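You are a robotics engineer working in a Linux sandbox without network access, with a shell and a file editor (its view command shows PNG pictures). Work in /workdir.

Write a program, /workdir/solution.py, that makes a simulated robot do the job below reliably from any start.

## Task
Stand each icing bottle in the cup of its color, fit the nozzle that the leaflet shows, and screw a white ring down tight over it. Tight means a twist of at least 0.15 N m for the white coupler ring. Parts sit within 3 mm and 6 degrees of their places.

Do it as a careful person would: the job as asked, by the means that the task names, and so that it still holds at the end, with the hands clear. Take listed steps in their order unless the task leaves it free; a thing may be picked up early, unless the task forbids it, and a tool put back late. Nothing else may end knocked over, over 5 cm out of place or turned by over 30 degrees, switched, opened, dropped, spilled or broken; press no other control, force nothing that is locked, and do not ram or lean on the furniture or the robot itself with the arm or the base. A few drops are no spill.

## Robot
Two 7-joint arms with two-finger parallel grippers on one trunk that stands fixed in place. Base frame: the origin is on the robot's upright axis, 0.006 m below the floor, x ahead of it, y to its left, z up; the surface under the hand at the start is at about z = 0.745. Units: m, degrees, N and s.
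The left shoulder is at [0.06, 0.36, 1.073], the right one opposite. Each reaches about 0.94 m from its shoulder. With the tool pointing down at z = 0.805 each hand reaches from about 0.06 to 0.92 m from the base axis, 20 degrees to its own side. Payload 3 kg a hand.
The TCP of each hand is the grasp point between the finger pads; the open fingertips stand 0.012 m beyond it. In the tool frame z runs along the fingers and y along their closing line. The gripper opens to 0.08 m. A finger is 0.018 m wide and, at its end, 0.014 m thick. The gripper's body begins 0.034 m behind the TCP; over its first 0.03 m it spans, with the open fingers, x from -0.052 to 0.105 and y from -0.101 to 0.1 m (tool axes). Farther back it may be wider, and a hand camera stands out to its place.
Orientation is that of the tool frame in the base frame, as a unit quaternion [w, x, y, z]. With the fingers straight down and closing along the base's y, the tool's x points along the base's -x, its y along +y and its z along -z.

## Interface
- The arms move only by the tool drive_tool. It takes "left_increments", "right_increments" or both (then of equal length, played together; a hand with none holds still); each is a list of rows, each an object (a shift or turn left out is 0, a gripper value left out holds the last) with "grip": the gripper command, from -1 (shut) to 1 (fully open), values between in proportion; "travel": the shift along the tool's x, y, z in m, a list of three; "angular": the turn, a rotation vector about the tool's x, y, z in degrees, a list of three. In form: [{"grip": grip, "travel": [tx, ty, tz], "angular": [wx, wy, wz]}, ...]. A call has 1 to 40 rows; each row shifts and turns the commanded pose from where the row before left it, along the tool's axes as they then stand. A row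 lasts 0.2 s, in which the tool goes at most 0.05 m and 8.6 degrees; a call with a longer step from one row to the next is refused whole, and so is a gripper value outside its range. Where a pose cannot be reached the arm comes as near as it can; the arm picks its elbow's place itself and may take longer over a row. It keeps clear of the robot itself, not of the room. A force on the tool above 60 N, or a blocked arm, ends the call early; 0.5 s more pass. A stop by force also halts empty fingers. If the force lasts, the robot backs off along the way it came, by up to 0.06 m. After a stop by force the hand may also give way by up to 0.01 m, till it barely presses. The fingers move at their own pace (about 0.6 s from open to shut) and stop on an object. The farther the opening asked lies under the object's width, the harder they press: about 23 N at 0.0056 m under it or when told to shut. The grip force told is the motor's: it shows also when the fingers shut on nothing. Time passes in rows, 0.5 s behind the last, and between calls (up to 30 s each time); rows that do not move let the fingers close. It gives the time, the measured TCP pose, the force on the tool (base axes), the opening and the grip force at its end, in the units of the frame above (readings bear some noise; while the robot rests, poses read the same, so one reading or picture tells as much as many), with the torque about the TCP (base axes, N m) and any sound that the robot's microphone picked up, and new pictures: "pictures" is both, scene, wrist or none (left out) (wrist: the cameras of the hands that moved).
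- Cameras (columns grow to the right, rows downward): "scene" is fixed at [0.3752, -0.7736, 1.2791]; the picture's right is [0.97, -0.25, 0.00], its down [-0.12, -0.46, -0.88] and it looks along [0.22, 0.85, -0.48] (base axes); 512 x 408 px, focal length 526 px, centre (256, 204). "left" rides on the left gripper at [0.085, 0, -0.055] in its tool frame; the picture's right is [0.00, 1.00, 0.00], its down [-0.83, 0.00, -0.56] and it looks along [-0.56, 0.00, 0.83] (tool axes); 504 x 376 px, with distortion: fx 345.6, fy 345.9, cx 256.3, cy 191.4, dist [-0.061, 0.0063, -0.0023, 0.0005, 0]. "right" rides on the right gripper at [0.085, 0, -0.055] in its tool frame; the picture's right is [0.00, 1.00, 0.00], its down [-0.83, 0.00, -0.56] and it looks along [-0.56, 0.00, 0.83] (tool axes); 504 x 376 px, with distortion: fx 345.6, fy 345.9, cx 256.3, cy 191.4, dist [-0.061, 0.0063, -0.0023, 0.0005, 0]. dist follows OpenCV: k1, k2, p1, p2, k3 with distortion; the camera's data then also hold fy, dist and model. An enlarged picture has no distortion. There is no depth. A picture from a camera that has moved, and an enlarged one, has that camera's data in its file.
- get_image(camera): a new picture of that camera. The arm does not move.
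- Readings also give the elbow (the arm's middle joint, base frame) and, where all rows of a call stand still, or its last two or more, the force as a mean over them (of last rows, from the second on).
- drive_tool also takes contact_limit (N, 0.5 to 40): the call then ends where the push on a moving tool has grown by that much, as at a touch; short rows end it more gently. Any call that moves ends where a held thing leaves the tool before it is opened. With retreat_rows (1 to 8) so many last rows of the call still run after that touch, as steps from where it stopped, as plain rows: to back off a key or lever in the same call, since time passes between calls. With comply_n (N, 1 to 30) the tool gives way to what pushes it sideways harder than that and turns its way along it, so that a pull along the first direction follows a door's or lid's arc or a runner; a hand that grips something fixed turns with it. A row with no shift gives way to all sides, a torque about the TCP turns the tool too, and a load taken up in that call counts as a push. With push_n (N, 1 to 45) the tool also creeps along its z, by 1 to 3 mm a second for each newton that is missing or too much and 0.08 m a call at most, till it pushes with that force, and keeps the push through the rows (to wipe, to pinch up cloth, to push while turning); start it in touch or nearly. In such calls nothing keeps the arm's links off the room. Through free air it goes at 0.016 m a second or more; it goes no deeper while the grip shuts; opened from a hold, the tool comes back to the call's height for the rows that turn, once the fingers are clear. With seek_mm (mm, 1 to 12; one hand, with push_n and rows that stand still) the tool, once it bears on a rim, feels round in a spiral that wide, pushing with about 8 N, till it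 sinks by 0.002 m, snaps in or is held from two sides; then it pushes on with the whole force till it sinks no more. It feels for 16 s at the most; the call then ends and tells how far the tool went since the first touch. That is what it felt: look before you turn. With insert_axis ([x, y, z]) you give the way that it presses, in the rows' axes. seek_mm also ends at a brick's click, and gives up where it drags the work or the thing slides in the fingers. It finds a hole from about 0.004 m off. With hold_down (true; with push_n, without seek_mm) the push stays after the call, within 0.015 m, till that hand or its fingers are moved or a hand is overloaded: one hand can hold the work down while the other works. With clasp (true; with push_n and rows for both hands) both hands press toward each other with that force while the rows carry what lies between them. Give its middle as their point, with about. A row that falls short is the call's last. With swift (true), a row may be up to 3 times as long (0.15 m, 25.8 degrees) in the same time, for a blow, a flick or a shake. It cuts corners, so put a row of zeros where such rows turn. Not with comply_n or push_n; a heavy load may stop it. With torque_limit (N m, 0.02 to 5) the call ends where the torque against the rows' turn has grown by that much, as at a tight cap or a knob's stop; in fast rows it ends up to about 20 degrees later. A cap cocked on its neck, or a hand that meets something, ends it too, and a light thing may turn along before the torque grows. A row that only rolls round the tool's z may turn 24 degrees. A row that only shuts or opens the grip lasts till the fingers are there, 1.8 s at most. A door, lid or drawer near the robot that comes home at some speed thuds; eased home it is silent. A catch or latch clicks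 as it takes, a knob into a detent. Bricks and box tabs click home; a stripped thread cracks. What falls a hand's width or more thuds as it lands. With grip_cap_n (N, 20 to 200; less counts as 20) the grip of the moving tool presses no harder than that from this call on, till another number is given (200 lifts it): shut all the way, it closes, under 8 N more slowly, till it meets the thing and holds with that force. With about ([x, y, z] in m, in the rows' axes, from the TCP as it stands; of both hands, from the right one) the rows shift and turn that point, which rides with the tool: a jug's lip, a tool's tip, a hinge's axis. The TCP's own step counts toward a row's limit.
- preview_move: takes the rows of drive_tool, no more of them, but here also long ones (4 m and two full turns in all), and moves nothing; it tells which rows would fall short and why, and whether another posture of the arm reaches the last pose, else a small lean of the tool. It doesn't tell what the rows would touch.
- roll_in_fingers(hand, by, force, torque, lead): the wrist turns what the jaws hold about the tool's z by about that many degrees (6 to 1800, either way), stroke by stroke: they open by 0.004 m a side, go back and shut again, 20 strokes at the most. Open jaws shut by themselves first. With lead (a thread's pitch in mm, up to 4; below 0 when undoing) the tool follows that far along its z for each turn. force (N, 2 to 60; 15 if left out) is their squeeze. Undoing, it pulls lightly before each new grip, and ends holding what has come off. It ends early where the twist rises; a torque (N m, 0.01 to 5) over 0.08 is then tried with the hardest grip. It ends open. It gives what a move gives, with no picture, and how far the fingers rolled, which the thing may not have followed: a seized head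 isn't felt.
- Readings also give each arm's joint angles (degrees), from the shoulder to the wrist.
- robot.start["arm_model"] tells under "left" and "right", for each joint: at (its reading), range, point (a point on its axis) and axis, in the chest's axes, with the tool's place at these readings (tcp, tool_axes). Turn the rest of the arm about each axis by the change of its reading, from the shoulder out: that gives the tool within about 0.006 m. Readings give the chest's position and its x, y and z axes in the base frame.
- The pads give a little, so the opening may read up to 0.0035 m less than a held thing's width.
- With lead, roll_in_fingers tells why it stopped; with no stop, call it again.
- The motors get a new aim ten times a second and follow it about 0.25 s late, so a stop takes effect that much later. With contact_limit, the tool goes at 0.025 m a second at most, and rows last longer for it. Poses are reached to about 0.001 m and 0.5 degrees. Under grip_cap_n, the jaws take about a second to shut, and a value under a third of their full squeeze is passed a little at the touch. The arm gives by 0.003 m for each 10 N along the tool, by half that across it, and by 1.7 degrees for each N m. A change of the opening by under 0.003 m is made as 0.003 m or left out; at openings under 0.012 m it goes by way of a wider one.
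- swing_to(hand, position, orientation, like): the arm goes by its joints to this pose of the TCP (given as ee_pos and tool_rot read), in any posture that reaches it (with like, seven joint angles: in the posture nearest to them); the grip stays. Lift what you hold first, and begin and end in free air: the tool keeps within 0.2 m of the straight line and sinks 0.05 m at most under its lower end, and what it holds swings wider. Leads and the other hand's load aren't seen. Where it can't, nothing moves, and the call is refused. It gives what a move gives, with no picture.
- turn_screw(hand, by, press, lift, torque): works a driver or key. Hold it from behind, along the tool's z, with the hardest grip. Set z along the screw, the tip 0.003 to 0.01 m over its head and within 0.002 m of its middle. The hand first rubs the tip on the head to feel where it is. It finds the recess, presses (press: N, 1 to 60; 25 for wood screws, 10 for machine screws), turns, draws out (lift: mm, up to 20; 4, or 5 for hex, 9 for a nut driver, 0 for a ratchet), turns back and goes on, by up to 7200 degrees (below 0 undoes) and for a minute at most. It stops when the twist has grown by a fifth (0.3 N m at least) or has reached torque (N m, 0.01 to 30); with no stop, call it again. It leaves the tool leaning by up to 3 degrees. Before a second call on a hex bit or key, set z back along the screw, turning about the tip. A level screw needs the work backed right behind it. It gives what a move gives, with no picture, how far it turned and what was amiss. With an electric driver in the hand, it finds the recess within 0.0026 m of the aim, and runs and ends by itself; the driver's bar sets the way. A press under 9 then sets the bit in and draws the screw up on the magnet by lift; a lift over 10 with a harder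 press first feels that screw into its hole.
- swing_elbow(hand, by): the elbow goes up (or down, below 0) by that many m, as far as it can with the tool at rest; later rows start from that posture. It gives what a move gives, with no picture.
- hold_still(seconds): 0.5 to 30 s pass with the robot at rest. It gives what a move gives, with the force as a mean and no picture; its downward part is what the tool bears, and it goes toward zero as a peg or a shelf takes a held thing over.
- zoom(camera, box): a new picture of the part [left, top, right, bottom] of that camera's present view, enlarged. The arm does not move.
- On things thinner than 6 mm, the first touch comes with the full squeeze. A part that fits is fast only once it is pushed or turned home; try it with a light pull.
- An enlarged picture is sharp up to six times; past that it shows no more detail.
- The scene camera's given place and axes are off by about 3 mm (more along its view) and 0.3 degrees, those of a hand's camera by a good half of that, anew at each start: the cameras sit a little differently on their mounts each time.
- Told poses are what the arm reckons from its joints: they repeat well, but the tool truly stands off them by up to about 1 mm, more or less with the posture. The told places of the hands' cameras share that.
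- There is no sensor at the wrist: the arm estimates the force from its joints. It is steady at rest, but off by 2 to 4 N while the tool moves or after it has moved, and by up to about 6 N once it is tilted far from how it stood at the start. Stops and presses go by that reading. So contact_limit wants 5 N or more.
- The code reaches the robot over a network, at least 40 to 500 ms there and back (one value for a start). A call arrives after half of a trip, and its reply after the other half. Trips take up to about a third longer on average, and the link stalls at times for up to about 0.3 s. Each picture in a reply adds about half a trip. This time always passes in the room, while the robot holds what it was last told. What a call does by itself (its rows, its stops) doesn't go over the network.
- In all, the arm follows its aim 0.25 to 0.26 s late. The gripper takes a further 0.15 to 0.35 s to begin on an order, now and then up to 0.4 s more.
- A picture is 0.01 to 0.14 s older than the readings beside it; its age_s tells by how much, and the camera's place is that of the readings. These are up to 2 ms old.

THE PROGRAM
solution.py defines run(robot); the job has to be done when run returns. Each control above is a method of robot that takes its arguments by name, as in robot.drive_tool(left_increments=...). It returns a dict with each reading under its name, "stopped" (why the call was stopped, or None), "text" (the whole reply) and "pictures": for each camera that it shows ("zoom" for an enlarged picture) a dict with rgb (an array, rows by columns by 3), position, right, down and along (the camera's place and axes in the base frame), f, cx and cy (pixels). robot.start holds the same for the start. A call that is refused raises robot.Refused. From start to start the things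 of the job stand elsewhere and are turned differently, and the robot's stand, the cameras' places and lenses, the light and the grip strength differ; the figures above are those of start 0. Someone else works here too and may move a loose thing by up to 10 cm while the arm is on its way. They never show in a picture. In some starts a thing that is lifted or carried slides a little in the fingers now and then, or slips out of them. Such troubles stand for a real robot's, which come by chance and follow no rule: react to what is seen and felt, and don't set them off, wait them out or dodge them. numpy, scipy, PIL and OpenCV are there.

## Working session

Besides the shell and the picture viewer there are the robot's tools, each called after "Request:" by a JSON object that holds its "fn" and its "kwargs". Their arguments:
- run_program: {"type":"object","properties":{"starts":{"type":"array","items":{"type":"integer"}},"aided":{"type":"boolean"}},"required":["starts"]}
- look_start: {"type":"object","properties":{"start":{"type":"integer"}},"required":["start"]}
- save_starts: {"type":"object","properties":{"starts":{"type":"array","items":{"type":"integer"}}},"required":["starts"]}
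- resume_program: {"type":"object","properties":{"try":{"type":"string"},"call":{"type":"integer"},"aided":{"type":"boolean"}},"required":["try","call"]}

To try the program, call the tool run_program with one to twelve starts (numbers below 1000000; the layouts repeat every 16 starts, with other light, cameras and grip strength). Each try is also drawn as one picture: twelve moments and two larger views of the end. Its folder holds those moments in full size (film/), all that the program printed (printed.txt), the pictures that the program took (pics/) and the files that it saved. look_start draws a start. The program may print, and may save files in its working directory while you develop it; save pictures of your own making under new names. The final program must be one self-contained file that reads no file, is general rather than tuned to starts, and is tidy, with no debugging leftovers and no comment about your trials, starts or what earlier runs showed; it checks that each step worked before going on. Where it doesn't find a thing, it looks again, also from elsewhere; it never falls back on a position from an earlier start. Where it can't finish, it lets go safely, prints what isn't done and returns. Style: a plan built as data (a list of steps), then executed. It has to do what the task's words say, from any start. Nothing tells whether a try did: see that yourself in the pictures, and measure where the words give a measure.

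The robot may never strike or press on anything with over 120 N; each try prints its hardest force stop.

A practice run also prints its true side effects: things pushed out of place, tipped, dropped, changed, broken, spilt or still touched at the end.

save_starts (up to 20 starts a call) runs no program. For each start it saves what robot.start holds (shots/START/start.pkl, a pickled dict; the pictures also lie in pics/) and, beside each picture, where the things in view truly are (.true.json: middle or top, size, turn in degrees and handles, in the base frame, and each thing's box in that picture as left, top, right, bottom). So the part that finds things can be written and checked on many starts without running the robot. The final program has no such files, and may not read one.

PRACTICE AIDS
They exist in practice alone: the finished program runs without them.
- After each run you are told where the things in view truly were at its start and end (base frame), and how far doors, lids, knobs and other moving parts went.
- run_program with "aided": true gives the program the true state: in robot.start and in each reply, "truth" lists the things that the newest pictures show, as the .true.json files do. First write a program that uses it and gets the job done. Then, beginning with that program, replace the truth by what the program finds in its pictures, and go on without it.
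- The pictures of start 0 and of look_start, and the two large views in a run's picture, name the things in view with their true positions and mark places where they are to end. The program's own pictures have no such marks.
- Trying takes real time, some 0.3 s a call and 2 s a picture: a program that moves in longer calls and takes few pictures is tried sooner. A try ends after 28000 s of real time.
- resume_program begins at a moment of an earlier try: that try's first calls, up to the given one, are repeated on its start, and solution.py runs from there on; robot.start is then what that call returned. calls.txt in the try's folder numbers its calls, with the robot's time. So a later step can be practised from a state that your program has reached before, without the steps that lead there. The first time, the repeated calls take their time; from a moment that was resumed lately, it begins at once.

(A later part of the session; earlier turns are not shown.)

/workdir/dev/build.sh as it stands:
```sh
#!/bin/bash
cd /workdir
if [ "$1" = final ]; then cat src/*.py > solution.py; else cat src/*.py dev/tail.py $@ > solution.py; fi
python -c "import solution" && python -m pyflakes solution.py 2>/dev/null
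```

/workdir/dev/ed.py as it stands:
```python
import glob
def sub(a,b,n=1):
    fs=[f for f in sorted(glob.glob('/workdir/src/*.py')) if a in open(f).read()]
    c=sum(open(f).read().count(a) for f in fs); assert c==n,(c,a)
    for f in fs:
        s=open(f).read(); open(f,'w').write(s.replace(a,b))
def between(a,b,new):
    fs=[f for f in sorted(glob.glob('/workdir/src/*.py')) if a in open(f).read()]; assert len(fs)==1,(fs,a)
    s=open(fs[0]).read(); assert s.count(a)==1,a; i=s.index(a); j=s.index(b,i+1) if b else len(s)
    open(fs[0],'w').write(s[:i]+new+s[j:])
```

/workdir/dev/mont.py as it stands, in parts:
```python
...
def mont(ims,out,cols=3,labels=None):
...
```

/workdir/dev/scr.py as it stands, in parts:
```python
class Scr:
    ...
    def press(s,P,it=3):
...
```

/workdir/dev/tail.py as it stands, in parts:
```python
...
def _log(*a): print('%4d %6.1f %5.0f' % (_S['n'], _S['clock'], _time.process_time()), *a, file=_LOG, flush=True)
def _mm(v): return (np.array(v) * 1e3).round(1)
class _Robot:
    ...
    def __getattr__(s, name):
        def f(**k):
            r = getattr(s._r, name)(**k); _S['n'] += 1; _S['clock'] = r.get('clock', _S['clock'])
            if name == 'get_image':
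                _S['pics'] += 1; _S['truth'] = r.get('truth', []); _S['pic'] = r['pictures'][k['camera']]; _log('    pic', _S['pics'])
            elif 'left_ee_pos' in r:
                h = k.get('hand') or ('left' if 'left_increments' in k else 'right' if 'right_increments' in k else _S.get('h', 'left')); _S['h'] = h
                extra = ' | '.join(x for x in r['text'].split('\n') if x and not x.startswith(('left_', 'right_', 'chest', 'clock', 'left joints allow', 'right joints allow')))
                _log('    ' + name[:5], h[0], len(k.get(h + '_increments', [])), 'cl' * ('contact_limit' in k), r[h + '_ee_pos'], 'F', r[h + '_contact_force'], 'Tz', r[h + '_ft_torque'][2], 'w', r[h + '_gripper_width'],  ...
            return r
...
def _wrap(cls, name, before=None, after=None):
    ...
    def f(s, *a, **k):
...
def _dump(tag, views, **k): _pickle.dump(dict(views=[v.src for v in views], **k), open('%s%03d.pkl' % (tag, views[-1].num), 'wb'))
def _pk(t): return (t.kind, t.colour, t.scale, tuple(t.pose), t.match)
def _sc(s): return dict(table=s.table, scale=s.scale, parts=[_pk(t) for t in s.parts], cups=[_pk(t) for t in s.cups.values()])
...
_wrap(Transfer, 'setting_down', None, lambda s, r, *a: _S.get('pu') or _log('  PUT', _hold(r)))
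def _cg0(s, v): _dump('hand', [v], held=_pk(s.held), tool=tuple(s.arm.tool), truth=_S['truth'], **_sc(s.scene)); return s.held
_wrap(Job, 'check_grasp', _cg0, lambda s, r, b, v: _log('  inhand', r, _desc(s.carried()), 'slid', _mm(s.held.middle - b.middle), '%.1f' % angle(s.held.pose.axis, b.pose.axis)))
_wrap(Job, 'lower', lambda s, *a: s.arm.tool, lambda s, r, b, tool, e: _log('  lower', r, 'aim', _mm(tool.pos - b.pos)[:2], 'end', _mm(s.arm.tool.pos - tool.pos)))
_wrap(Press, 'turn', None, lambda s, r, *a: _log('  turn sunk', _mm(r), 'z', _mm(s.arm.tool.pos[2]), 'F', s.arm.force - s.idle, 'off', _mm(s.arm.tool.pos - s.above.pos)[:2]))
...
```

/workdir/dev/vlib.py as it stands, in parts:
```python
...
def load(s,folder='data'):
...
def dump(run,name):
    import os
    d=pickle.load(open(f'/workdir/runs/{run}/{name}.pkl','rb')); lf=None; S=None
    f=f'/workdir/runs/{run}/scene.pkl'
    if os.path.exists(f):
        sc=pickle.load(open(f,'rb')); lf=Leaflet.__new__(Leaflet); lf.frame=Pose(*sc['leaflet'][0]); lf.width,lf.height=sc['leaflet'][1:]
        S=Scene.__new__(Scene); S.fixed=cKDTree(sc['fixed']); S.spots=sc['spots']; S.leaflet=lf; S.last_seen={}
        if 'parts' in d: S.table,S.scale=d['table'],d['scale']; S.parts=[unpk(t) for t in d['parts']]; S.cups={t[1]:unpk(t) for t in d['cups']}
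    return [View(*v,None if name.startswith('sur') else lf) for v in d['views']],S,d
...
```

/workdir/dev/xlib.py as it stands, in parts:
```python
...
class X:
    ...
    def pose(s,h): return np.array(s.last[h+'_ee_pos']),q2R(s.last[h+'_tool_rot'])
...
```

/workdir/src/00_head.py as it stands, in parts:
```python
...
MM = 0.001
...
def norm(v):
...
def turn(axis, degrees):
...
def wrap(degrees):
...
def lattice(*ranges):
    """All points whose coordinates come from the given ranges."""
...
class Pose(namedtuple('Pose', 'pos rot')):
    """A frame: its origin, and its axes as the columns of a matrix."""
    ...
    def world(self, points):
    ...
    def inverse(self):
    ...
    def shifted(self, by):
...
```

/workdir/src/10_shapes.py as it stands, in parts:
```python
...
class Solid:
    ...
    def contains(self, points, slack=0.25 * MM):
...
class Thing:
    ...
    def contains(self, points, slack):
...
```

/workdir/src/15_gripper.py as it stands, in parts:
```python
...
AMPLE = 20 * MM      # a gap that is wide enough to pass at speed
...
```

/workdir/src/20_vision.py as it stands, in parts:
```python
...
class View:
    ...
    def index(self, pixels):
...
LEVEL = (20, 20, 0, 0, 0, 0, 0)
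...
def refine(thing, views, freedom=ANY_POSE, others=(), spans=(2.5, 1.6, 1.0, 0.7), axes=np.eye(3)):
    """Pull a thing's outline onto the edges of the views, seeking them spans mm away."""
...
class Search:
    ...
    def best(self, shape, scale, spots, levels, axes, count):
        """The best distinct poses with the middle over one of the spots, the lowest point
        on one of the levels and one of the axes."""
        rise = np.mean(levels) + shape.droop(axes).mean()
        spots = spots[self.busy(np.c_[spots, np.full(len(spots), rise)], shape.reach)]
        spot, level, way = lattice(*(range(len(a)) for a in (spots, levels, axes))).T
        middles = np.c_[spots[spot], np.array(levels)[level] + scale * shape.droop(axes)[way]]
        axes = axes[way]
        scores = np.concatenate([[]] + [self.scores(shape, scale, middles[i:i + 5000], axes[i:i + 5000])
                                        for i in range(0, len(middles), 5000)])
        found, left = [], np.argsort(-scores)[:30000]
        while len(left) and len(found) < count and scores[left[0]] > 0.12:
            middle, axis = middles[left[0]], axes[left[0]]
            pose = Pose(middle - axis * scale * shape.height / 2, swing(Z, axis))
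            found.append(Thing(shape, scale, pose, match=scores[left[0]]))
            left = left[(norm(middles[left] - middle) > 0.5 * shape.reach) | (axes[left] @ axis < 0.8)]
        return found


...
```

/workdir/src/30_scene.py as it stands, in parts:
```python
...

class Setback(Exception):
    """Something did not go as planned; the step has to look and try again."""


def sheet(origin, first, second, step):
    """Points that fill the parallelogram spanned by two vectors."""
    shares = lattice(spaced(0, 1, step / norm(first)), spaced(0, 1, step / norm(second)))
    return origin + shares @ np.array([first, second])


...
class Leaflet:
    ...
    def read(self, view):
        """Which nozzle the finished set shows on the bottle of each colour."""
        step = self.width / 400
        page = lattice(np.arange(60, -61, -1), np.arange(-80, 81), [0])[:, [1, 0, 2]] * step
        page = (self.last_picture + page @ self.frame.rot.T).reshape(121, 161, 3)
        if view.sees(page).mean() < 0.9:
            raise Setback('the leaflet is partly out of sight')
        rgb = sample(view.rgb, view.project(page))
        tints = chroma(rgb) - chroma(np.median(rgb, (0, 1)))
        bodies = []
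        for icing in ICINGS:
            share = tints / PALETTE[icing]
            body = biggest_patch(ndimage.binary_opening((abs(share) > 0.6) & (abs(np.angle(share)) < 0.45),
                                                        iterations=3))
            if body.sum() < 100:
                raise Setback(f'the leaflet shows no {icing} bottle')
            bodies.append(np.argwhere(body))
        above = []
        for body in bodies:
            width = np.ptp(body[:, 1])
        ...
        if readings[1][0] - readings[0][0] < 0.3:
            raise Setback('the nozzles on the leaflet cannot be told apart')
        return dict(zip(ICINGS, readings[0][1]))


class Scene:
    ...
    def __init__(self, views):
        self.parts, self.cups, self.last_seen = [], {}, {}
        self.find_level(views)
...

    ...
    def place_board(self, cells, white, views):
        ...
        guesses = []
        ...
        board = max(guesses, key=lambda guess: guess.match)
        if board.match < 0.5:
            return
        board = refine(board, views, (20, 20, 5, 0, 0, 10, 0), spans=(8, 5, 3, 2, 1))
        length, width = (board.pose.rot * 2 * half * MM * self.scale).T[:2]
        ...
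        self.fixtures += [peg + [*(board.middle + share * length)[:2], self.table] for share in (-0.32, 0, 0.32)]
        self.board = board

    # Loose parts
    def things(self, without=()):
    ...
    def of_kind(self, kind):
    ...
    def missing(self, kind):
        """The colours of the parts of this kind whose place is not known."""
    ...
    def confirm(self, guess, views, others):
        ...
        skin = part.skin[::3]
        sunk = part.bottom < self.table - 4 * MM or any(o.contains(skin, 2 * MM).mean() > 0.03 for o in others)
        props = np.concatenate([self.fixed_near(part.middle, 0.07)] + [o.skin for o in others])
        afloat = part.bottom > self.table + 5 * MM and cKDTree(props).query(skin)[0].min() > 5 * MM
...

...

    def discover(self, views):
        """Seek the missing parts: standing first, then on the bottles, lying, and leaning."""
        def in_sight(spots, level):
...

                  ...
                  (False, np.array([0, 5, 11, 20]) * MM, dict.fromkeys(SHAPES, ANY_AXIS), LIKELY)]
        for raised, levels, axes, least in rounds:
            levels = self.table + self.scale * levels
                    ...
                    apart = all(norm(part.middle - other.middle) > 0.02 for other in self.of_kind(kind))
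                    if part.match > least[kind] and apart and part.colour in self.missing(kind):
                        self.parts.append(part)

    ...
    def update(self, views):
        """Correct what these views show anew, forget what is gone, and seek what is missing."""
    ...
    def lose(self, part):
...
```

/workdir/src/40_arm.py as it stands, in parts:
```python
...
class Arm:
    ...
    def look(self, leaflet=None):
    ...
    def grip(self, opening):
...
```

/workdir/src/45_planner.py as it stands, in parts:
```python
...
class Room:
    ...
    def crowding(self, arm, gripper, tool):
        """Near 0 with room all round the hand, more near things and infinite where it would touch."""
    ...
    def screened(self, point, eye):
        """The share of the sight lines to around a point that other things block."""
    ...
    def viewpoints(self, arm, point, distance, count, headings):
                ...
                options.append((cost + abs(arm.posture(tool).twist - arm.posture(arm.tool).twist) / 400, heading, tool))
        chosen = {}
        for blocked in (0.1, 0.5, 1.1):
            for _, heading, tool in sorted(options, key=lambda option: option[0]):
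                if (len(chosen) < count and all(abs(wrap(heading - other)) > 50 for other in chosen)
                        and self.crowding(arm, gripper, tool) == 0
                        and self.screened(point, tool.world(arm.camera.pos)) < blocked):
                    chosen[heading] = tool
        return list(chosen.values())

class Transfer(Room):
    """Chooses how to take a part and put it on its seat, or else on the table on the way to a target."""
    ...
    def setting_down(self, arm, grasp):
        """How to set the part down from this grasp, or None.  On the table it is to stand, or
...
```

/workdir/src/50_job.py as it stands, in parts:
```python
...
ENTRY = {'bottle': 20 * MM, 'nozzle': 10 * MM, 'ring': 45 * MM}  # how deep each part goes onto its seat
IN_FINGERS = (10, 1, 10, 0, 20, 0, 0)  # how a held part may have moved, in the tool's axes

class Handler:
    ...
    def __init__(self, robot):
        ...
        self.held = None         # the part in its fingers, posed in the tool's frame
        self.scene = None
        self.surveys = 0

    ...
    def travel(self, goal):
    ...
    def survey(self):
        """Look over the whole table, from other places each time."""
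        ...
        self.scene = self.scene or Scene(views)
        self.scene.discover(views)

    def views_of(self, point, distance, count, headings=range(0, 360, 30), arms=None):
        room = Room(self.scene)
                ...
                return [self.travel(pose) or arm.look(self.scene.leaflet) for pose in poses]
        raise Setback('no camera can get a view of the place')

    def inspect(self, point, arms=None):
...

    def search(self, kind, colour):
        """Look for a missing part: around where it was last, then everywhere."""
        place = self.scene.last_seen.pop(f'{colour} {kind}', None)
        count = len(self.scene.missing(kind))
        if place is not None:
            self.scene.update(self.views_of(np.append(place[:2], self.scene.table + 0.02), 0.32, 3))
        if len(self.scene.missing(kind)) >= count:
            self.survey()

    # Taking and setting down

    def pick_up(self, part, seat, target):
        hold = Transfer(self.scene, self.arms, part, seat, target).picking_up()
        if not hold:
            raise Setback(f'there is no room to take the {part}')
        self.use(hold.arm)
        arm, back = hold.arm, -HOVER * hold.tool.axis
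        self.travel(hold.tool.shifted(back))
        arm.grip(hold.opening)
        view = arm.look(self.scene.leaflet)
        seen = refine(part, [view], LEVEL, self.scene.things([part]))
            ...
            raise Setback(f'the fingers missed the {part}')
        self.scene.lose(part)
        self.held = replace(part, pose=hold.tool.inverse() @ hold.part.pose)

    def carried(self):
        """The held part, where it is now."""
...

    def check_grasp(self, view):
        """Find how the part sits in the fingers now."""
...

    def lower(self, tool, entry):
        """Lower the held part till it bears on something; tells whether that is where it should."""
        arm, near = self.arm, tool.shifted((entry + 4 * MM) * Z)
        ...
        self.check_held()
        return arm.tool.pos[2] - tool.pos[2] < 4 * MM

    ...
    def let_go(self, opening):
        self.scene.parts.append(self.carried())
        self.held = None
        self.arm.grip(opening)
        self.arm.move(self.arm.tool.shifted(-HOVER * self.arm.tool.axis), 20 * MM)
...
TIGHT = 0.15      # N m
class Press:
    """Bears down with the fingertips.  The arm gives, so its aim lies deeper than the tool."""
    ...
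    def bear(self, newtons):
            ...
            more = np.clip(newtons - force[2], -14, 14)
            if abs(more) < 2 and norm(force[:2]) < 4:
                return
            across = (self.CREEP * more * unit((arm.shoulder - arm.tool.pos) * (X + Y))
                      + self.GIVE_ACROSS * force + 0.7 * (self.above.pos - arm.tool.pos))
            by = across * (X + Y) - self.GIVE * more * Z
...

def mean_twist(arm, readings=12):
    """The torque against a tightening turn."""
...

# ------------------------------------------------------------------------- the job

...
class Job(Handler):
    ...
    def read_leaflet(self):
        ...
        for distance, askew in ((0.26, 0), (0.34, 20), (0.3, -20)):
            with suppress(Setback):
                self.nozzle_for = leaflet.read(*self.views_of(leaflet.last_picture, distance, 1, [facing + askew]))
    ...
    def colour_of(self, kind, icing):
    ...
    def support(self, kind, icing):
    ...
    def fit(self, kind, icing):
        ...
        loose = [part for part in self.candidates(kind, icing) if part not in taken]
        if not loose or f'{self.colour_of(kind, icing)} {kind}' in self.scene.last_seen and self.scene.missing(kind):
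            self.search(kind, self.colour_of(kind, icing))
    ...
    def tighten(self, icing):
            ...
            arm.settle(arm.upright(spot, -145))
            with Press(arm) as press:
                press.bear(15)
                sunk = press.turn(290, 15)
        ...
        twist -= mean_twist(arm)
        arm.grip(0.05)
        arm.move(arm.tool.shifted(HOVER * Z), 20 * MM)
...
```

View /workdir/dev/v.png

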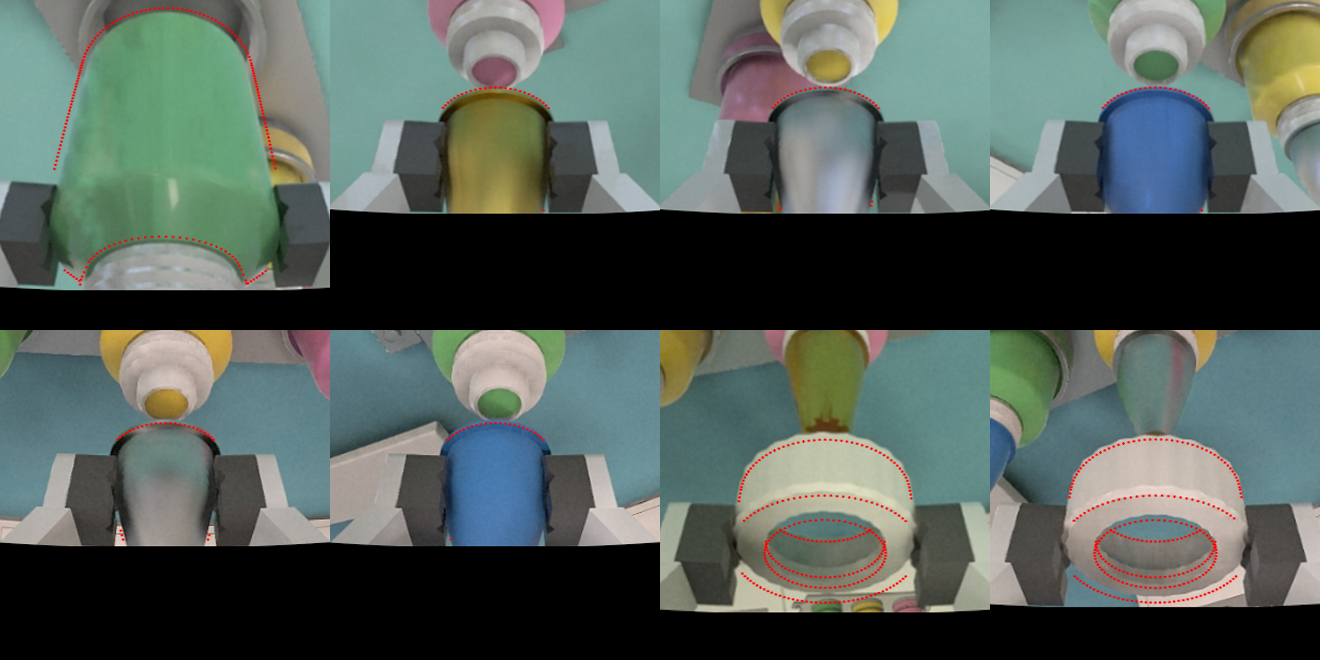

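```bash
cd /workdir && for r in 006_start0 007_start0 007_start16 007_start32 009_start64; do echo == $r; grep -a "name\|left the\|slid\|slip\|thud\|^grip\|^b " runs/$r/printed.txt | sed "s/'size[^]]*\], //g; s/, 'box[^]]*\]//g; s/'name': //g; s/'centre': //g; s/q \[.*T \[[^]]*\]//; s/'foot_top_z'://g" | cut -c1-260 | head -16; done
```

```text
== 006_start0
== 007_start0
b t 4.5 p [0.6408, 0.2977, 0.865]  w 0.0802 gf 0.1
grip t 7.8 p [0.6414, 0.2972, 0.799]  w 0.0445 gf 21.4
  stopped: stopped in row 7 (left hand): the held thing left the tool; the commanded pose is now the measured one
  stopped: stopped in row 1 (left hand): the held thing left the tool; the commanded pose is now the measured one
b t 12.9 p [0.6541, 0.0273, 0.9097]  w 0.0 gf 18.0
[{'yellow icing bottle', [0.709, 0.072, 0.772], 'yaw': -74.0, 'tilt': 112,  [0.726, 0.818]}]
b t 26.3 p [0.6191, -0.2811, 0.8252]  w 0.0802 gf 0.1
grip t 29.5 p [0.6191, -0.2817, 0.7606]  w 0.0236 gf 23.3
b t 34.8 p [0.6547, 0.0274, 0.8701]  w 0.0236 gf 23.0
[{'yellow icing bottle', [0.709, 0.072, 0.772], 'yaw': -74.0, 'tilt': 112,  [0.726, 0.818]}, {'silver round nozzle', [0.655, 0.028, 0.86], 'yaw': -99.0, 'tilt': 0,  [0.84, 0.88]}]
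[{'yellow icing bottle', [0.709, 0.072, 0.772], 'yaw': -74.0, 'tilt': 112,  [0.726, 0.818]}, {'silver round nozzle', [0.655, 0.028, 0.769], 'yaw': -99.0, 'tilt': 0,  [0.749, 0.789]}]
b t 46.7 p [0.659, -0.1732, 0.8044]  w 0.0597 gf 0.1
grip t 49.7 p [0.6592, -0.1727, 0.7639]  w 0.0391 gf 22.8
b t 54.6 p [0.6549, 0.0285, 0.8949]  w 0.0391 gf 22.8
[{'silver round nozzle', [0.655, 0.028, 0.769], 'yaw': -99.0, 'tilt': 0,  [0.749, 0.789]}, {'white coupler ring', [0.656, 0.028, 0.815], 'yaw': -121.0, 'tilt': 0,  [0.807, 0.823]}]
== 007_start16
b t 4.2 p [0.6411, 0.2973, 0.866]  w 0.08 gf 0.1
grip t 7.5 p [0.6412, 0.297, 0.7998]  w 0.0451 gf 49.4
b t 12.5 p [0.6551, 0.0275, 0.909]  w 0.0451 gf 49.3
[{'yellow icing bottle', [0.664, 0.027, 0.799], 'yaw': -23.0, 'tilt': 14,  [0.752, 0.846]}]
b t 24.3 p [0.6189, -0.2812, 0.8251]  w 0.08 gf 0.1
grip t 27.6 p [0.6196, -0.2806, 0.7608]  w 0.0232 gf 49.8
b t 32.7 p [0.6549, 0.0274, 0.8694]  w 0.0232 gf 49.6
[{'yellow icing bottle', [0.664, 0.027, 0.799], 'yaw': -23.0, 'tilt': 14,  [0.752, 0.846]}, {'silver round nozzle', [0.654, 0.027, 0.86], 'yaw': -100.0, 'tilt': 3,  [0.839, 0.88]}]
[{'yellow icing bottle', [0.664, 0.027, 0.799], 'yaw': -23.0, 'tilt': 14,  [0.752, 0.846]}, {'silver round nozzle', [0.551, 0.041, 0.755], 'yaw': 151.0, 'tilt': 106,  [0.734, 0.776]}]
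b t 42.8 p [0.6589, -0.1723, 0.8061]  w 0.0603 gf 0.1
grip t 45.7 p [0.6595, -0.1721, 0.765]  w 0.039 gf 50.2
b t 50.8 p [0.6545, 0.0278, 0.8952]  w 0.039 gf 50.3
[{'yellow icing bottle', [0.664, 0.027, 0.799], 'yaw': -23.0, 'tilt': 14,  [0.752, 0.846]}, {'white coupler ring', [0.655, 0.027, 0.847], 'yaw': -121.0, 'tilt': 1,  [0.839, 0.855]}]
== 007_start32
b t 5.6 p [0.6414, 0.2969, 0.8652]  w 0.0801 gf 0.1
grip t 9.2 p [0.6416, 0.2972, 0.799]  w 0.0 gf 32.2
b t 15.0 p [0.6548, 0.0269, 0.9086]  w 0.0 gf 32.3
[{'yellow icing bottle', [0.702, 0.362, 0.786], 'yaw': -24.0, 'tilt': 0,  [0.746, 0.827]}]
b t 30.8 p [0.6191, -0.2811, 0.8254]  w 0.0801 gf 0.1
grip t 34.6 p [0.6188, -0.2809, 0.7605]  w 0.0233 gf 41.5
b t 40.8 p [0.6543, 0.0278, 0.8702]  w 0.0233 gf 42.3
[{'yellow icing bottle', [0.702, 0.362, 0.786], 'yaw': -24.0, 'tilt': 0,  [0.746, 0.827]}, {'silver round nozzle', [0.654, 0.028, 0.86], 'yaw': -99.0, 'tilt': 0,  [0.84, 0.88]}]
[{'yellow icing bottle', [0.702, 0.362, 0.786], 'yaw': -24.0, 'tilt': 0,  [0.746, 0.827]}, {'silver round nozzle', [0.655, 0.028, 0.769], 'yaw': -99.0, 'tilt': 0,  [0.749, 0.789]}]
b t 56.1 p [0.6588, -0.1718, 0.8046]  w 0.0603 gf 0.1
grip t 59.8 p [0.6592, -0.172, 0.7644]  w 0.0392 gf 41.6
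b t 65.4 p [0.6554, 0.0279, 0.8959]  w 0.0392 gf 42.3
[{'silver round nozzle', [0.655, 0.028, 0.769], 'yaw': -99.0, 'tilt': 0,  [0.749, 0.789]}, {'white coupler ring', [0.656, 0.028, 0.815], 'yaw': -121.0, 'tilt': 1,  [0.807, 0.823]}]
== 009_start64
b t 4.9 p [0.641, 0.2967, 0.8651]  w 0.08 gf 0.1
grip t 8.3 p [0.6415, 0.2969, 0.7989]  w 0.0456 gf 39.6
b t 13.4 p [0.6551, 0.027, 0.909]  w 0.0456 gf 39.5
[{'yellow icing bottle', [0.656, 0.028, 0.79], 'yaw': -24.0, 'tilt': 0,  [0.749, 0.831]}]
b t 26.6 p [0.6196, -0.2809, 0.8253]  w 0.08 gf 0.0
grip t 30.0 p [0.6188, -0.2818, 0.7609]  w 0.0234 gf 39.8
b t 35.2 p [0.6552, 0.027, 0.8701]  w 0.0234 gf 40.0
[{'yellow icing bottle', [0.656, 0.028, 0.79], 'yaw': -24.0, 'tilt': 0,  [0.749, 0.831]}, {'silver round nozzle', [0.655, 0.027, 0.859], 'yaw': -100.0, 'tilt': 0,  [0.839, 0.879]}]
[{'yellow icing bottle', [0.656, 0.028, 0.79], 'yaw': -24.0, 'tilt': 0,  [0.749, 0.831]}, {'silver round nozzle', [0.656, 0.028, 0.843], 'yaw': -101.0, 'tilt': 0,  [0.823, 0.863]}]
b t 47.2 p [0.6592, -0.173, 0.8046]  w 0.0604 gf 0.1
grip t 50.3 p [0.6589, -0.1725, 0.7644]  w 0.0392 gf 39.4
b t 55.1 p [0.6542, 0.0273, 0.8951]  w 0.0392 gf 40.0
[{'yellow icing bottle', [0.656, 0.027, 0.79], 'yaw': -23.0, 'tilt': 0,  [0.749, 0.831]}, {'silver round nozzle', [0.655, 0.028, 0.843], 'yaw': -100.0, 'tilt': 0,  [0.823, 0.863]}, {'white coupler ring', [0.655, 0.028, 0.828], 'yaw': -121.0, 'tilt': 0,  [0.82,
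```

```bash
cd /workdir/dev && python - <<'E'
import pickle,numpy as np,cv2
from mont import mont
ims=[]
for s in list(range(16))+[16,17]:
    p=pickle.load(open(f'/workdir/shots/{s}/start.pkl','rb'))['pictures']['scene']
    print(s,np.round(p['position'],2),np.round(p['along'],2),int(p['f']),end=' | ')
    if s<16: ims.append(cv2.resize(p['rgb'][...,::-1],(300,239)))
mont(ims,'v.png',4)
E
```

```text
0 [ 0.38 -0.77  1.28] [ 0.22  0.85 -0.48] 526 | 1 [ 0.36 -1.18  1.25] [ 0.19  0.93 -0.33] 560 | 2 [-0.3  -0.98  1.38] [ 0.67  0.63 -0.39] 560 | 3 [ 0.15 -0.99  1.18] [ 0.44  0.82 -0.36] 470 | 4 [ 0.22 -0.91  1.18] [ 0.43  0.81 -0.4 ] 482 | 5 [ 0.08 -1.19  1.1 ] [ 0.36  0.91 -0.18] 560 | 6 [ 0.67 -0.76  1.12] [-0.08  0.94 -0.33] 482 | 7 [ 0.16 -1.09  1.44] [ 0.27  0.86 -0.44] 560 | 8 [-0.09  0.    1.51] [ 0.66  0.   -0.75] 239 | 9 [ 0.32 -0.78  1.25] [ 0.34  0.82 -0.46] 538 | 10 [ 0.46 -1.22  1.39] [ 0.14  0.88 -0.44] 560 | 11 [ 0.16 -1.16  1.43] [ 0.31  0.84 -0.45] 560 | 12 [ 0.12 -0.1   2.19] [ 0.28 -0.02 -0.96] 560 | 13 [ 0.23 -0.83  1.05] [ 0.37  0.9  -0.23] 462 | 14 [-0.24 -1.19  1.38] [ 0.61  0.7  -0.39] 560 | 15 [ 0.12 -0.72  1.08] [ 0.52  0.81 -0.26] 446 | 16 [ 0.25 -0.73  1.27] [ 0.37  0.81 -0.46] 533 | 17 [ 0.41 -0.86  1.1 ] [ 0.2   0.93 -0.31] 518 | 
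```

View /workdir/dev/v.png

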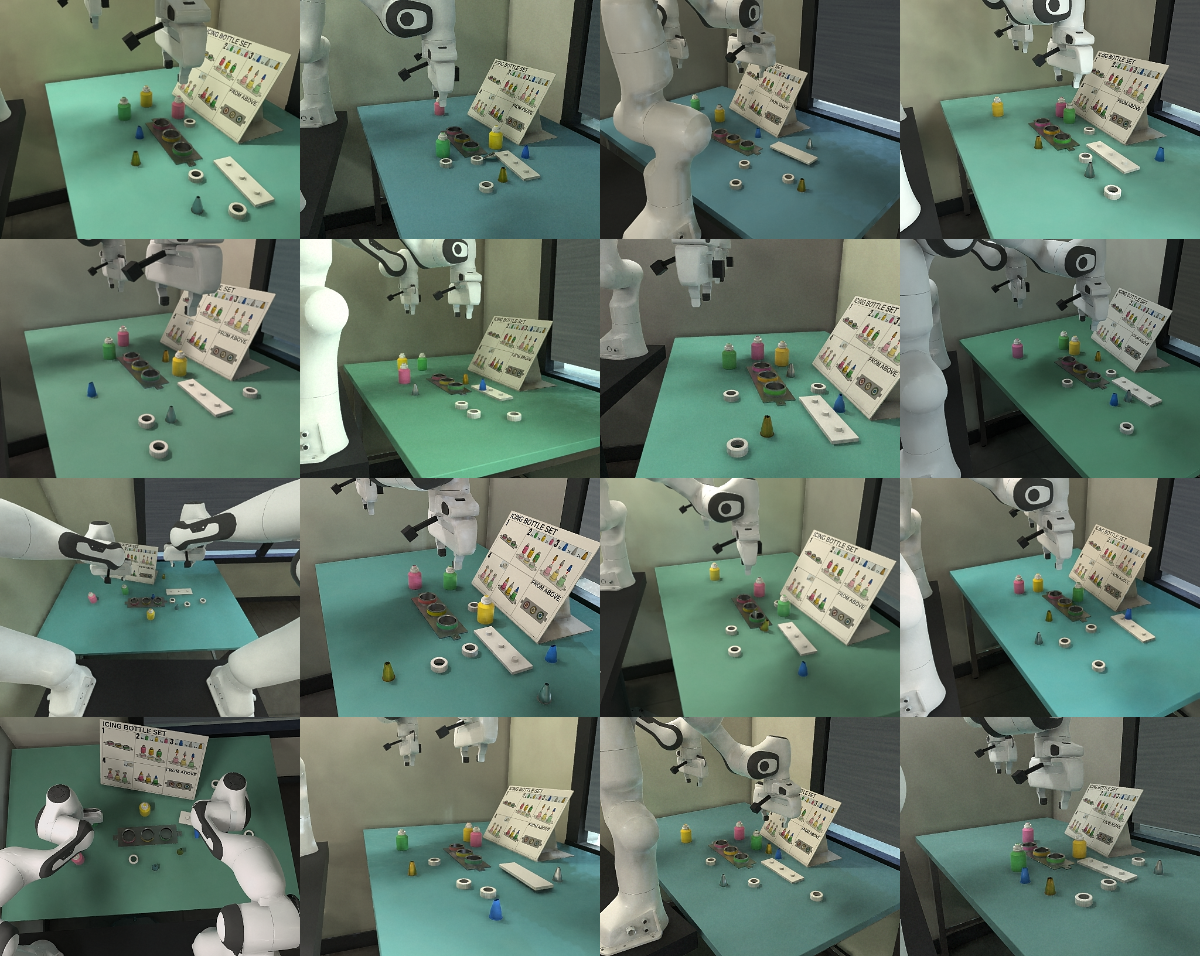

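```bash
cd /workdir/dev && python - <<'E'
from ed import *
sub("lattice(*(range(len(a)) for a in (spots, levels, axes))).T","lattice(*(np.arange(len(a)) for a in (spots, levels, axes))).T")
sub('''        sunk = part.bottom < self.table - 4 * MM or any(o.contains(skin, 2 * MM).mean() > 0.03 for o in others)
''','''        sunk = part.bottom < self.table - 5 * MM or any(
            (o.contains(skin + 3 * MM * Z, 2 * MM) & o.contains(skin - 3 * MM * Z, 2 * MM)).mean() > 0.04 for o in others)
''')
sub('''class Setback(Exception):
    """Something did not go as planned; the step has to look and try again."""
''','''class Setback(Exception):
    """Something did not go as planned; the step has to look and try again."""
    tries = 0  # how many more of the step's tries it uses up


class DeadEnd(Setback):
    """A setback that trying again will hardly mend."""
    tries = 5
''')
sub('''    def discover(self, views):
        """Seek the missing parts: standing first, then on the bottles, lying, and leaning."""''','''    def discover(self, views, closely=True):
        """Seek the missing parts: standing first, then on the bottles, lying and, in close views, leaning."""''')
sub("for raised, levels, axes, least in rounds:","for raised, levels, axes, least in rounds if closely else rounds[:-1]:")
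sub("self.scene.discover(views)\n\n    def views_of","self.scene.discover(views, closely=False)\n\n    def views_of")
sub('''                    if part.match > least[kind] and apart and part.colour in self.missing(kind):
''','''                    refuted = any(other.kind == kind and norm(part.middle - other.middle) < 0.01
                                  and part.match < other.match + 0.1 for other in self.phantoms)
                    if part.match > least[kind] and apart and not refuted and part.colour in self.missing(kind):
''')
sub("self.parts, self.cups, self.last_seen = [], {}, {}","self.parts, self.cups = [], {}\n        self.last_seen = {}  # where each missing part was\n        self.phantoms = []   # what seemed to be a part until it was looked at closely")
between("    def search(self","    # Taking and",'''    def search(self, kind, colour):
        """Look for a missing part: around where it was last, all over the table, and where it may hide."""
        scene, count = self.scene, self.scene.missing(kind).count(colour)
        foot = scene.leaflet.frame.world(np.outer([-0.45, 0, 0.45], scene.leaflet.width * X))
        nooks = [cup.middle for cup in scene.cups.values()] + [scene.board, *foot]
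        for place in [scene.last_seen.pop(f'{colour} {kind}', None), None, *nooks, None]:
            with suppress(Unseen):
                if place is None:
                    self.survey()
                else:
                    scene.update(self.views_of(np.append(place[:2], scene.table + 0.02), 0.3, 3))
                if scene.missing(kind).count(colour) < count:
                    part = [part for part in scene.of_kind(kind) if part.colour == colour][-1]
                    self.inspect(part.middle)
                    if part in scene.parts:
                        return
                    scene.phantoms.append(part)
        raise DeadEnd(f'the {colour} {kind} is nowhere to be seen')

''')
sub("raise Setback('no camera can get a view of the place')","raise Unseen('no camera can get a view of the place')")
sub('''class DeadEnd(Setback):''','''class Unseen(Setback):
    """There is no good view of something."""


class DeadEnd(Setback):''')
sub("raise Setback('the leaflet is partly","raise Unseen('the leaflet is partly")
sub("raise Setback(f'the leaflet shows","raise Unseen(f'the leaflet shows")
sub("raise Setback('the nozzles on the leaflet","raise Unseen('the nozzles on the leaflet")
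sub("with suppress(Setback):","with suppress(Unseen):")
sub("raise Setback(f'there is no room to take","raise DeadEnd(f'there is no room to take")
sub('''        if board.match < 0.5:
            return
''','''        self.board = board.middle
        if board.match < 0.5:
            return
''')
sub("        self.board = board\n","")
between("        chosen = {}\n        for blocked","        return list(chosen.values())",'''        chosen = {}
        for blocked, apart in itertools.product((0.1, 0.5, 1.1), (280 / count, 100, 50)):
            for _, heading, tool in sorted(options, key=lambda option: option[0]):
                if (len(chosen) < count and all(abs(wrap(heading - other)) > apart for other in chosen)
                        and self.crowding(arm, gripper, tool) == 0
                        and self.screened(point, tool.world(arm.camera.pos)) < blocked):
                    chosen[heading] = tool
''')
sub('''        self.held = replace(part, pose=hold.tool.inverse() @ hold.part.pose)
''','''        in_hand = arm.tool.inverse() @ hold.part.pose
        self.held = replace(part, pose=Pose(in_hand.pos * (X + Z), hold.tool.rot.T @ hold.part.pose.rot))
        self.first_sight = self.sight_of(self.held, arm.look(self.scene.leaflet))
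''')
sub('''        self.scene = None
        self.surveys''','''        self.first_sight = None  # and how it looked when it was taken
        self.scene = None
        self.surveys''')
sub("IN_FINGERS = (10, 1, 10, 0, 20, 0, 0)  # how a held part may have moved, in the tool's axes","IN_FINGERS = (0, 1, 10, 0, 0, 0, 5)  # what one camera can tell of a held part, in the tool's axes")
between("    def check_grasp(","    def lower(",'''    def sight_of(self, held, view):
        """How far out along the fingers, and how big, a held part looks."""
        tool = self.arm.tool
        seen = refine(replace(held, pose=tool @ held.pose), [view], IN_FINGERS, axes=tool.rot)
        return replace(seen, pose=tool.inverse() @ seen.pose)

    def has_slid(self, view):
        before, now = self.first_sight, self.sight_of(self.first_sight, view)
        return (abs(now.scale / before.scale - 1) > 0.03 or norm(now.middle - before.middle) > 1.5 * MM
                or now.match < 0.6 * before.match)

    def set_down(self, seat, support, target):
        """Put the held part on its seat, or on the table if it cannot go there as it is held,
        and look at the result."""
        arm = self.arm
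        for _ in range(4):
            hold = Transfer(self.scene, self.arms, self.carried(), seat, target).setting_down(
                arm, self.held.pose.inverse())
            if not hold:
                raise Setback(f'there is no room to set the {self.held} down')
            tool, seating = hold.tool, seat and norm(hold.part.middle - seat.middle) < MM
            entry = ENTRY[seat.kind] * seat.scale if seating else 0
            self.travel(tool.shifted((entry + AMPLE + 2 * MM) * Z))
            if seating:
                seat, view = None, arm.look(self.scene.leaflet)
                seen = refine(support, [view], LEVEL, self.scene.things([support]) + [self.carried()])
                if self.has_slid(view) or seen.match < 0.25 or norm(seen.middle - support.middle) > 5 * MM:
                    continue
                tool = tool.shifted((seen.middle - support.middle) / 2)
            short = self.lower(tool, min(entry, 20 * MM))
            if short < (4 * MM if seating else 15 * MM):
                self.let_go(hold.opening)
                self.inspect(hold.part.middle, sorted(self.arms, key=lambda other: other is not arm))
                return
        raise Setback(f'the {self.held} does not go down')

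''')
sub("tells whether that is where it should.","tells how far short of the pose that was.")
sub("return arm.tool.pos[2] - tool.pos[2] < 4 * MM","return arm.tool.pos[2] - tool.pos[2]")
sub('''        self.scene.parts.append(self.carried())
''','''        self.scene.parts.append(self.carried())
        self.scene.last_seen.pop(str(self.held), None)
''')
sub("        self.scene.lose(part)\n        in_hand","        self.scene.parts.remove(part)\n        in_hand")
sub("        self.scene.last_seen.pop(str(self.held), None)\n","")
sub('''        if not loose or f'{self.colour_of(kind, icing)} {kind}' in self.scene.last_seen and self.scene.missing(kind):''','''        if not loose:''')
sub("abs(more) < 2 and norm(force[:2]) < 4","abs(more) < 2.5 and norm(force[:2]) < 5")
sub("0.7 * (self.above.pos","0.3 * (self.above.pos")
between("def mean_twist","# ------------------------------------------------------------------------- the job","")
between("        with Press(arm) as press:\n            for newtons","        arm.grip(0.05)",'''        idle = arm.torque[2]
        with Press(arm) as press:
            for newtons in (35, 50):
                press.bear(newtons)
                press.turn(60, 6)
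                twist = arm.torque[2]
                if twist - idle > 2 * TIGHT:
                    break
        twist -= (idle + arm.torque[2]) / 2
''')
s=open('tail.py').read()
a=s.index('def _cg0'); b=s.index("_wrap(Job, 'lower'")
s=s[:a]+'''def _true(s):
    t = s.carried(); c = [x for x in _S['truth'] if x['name'].split()[0] == t.colour and x['name'].split()[-1] == t.kind]
    if not c: return ''
    x = min(c, key=lambda x: norm(t.middle - x['centre'])); return 'true off %s tilt %s' % (_mm((x['centre'] - t.middle) @ s.arm.tool.rot), x.get('tilt'))
def _cg0(s, h, v): _dump('hand', [v], held=_pk(s.held), tool=tuple(s.arm.tool), truth=_S['truth'], **_sc(s.scene))
_wrap(Job, 'sight_of', _cg0, lambda s, r, b, h, v: _log('  inhand0' if h is s.held else '  inhand1', r, 'm%.2f' % r.match, 'd', _mm(r.middle - h.middle)[1:], 'size %.3f' % (r.scale / h.scale), _true(s)))
_wrap(Job, 'has_slid', None, lambda s, r, *a: r and _log('  SLID'))
'''+s[b:]
s=s.replace("_log('  lower', r,","_log('  lower', _mm(r),")
s=s.replace("        def f(**k):\n","        def f(**k):\n            if _S['pics'] > 220: raise RuntimeError('too many pictures')\n")
open('tail.py','w').write(s)
s=open('vlib.py').read().replace("S.last_seen={}","S.last_seen={}; S.phantoms=[]"); open('vlib.py','w').write(s)
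E
./build.sh
```

```text
(no output)
```

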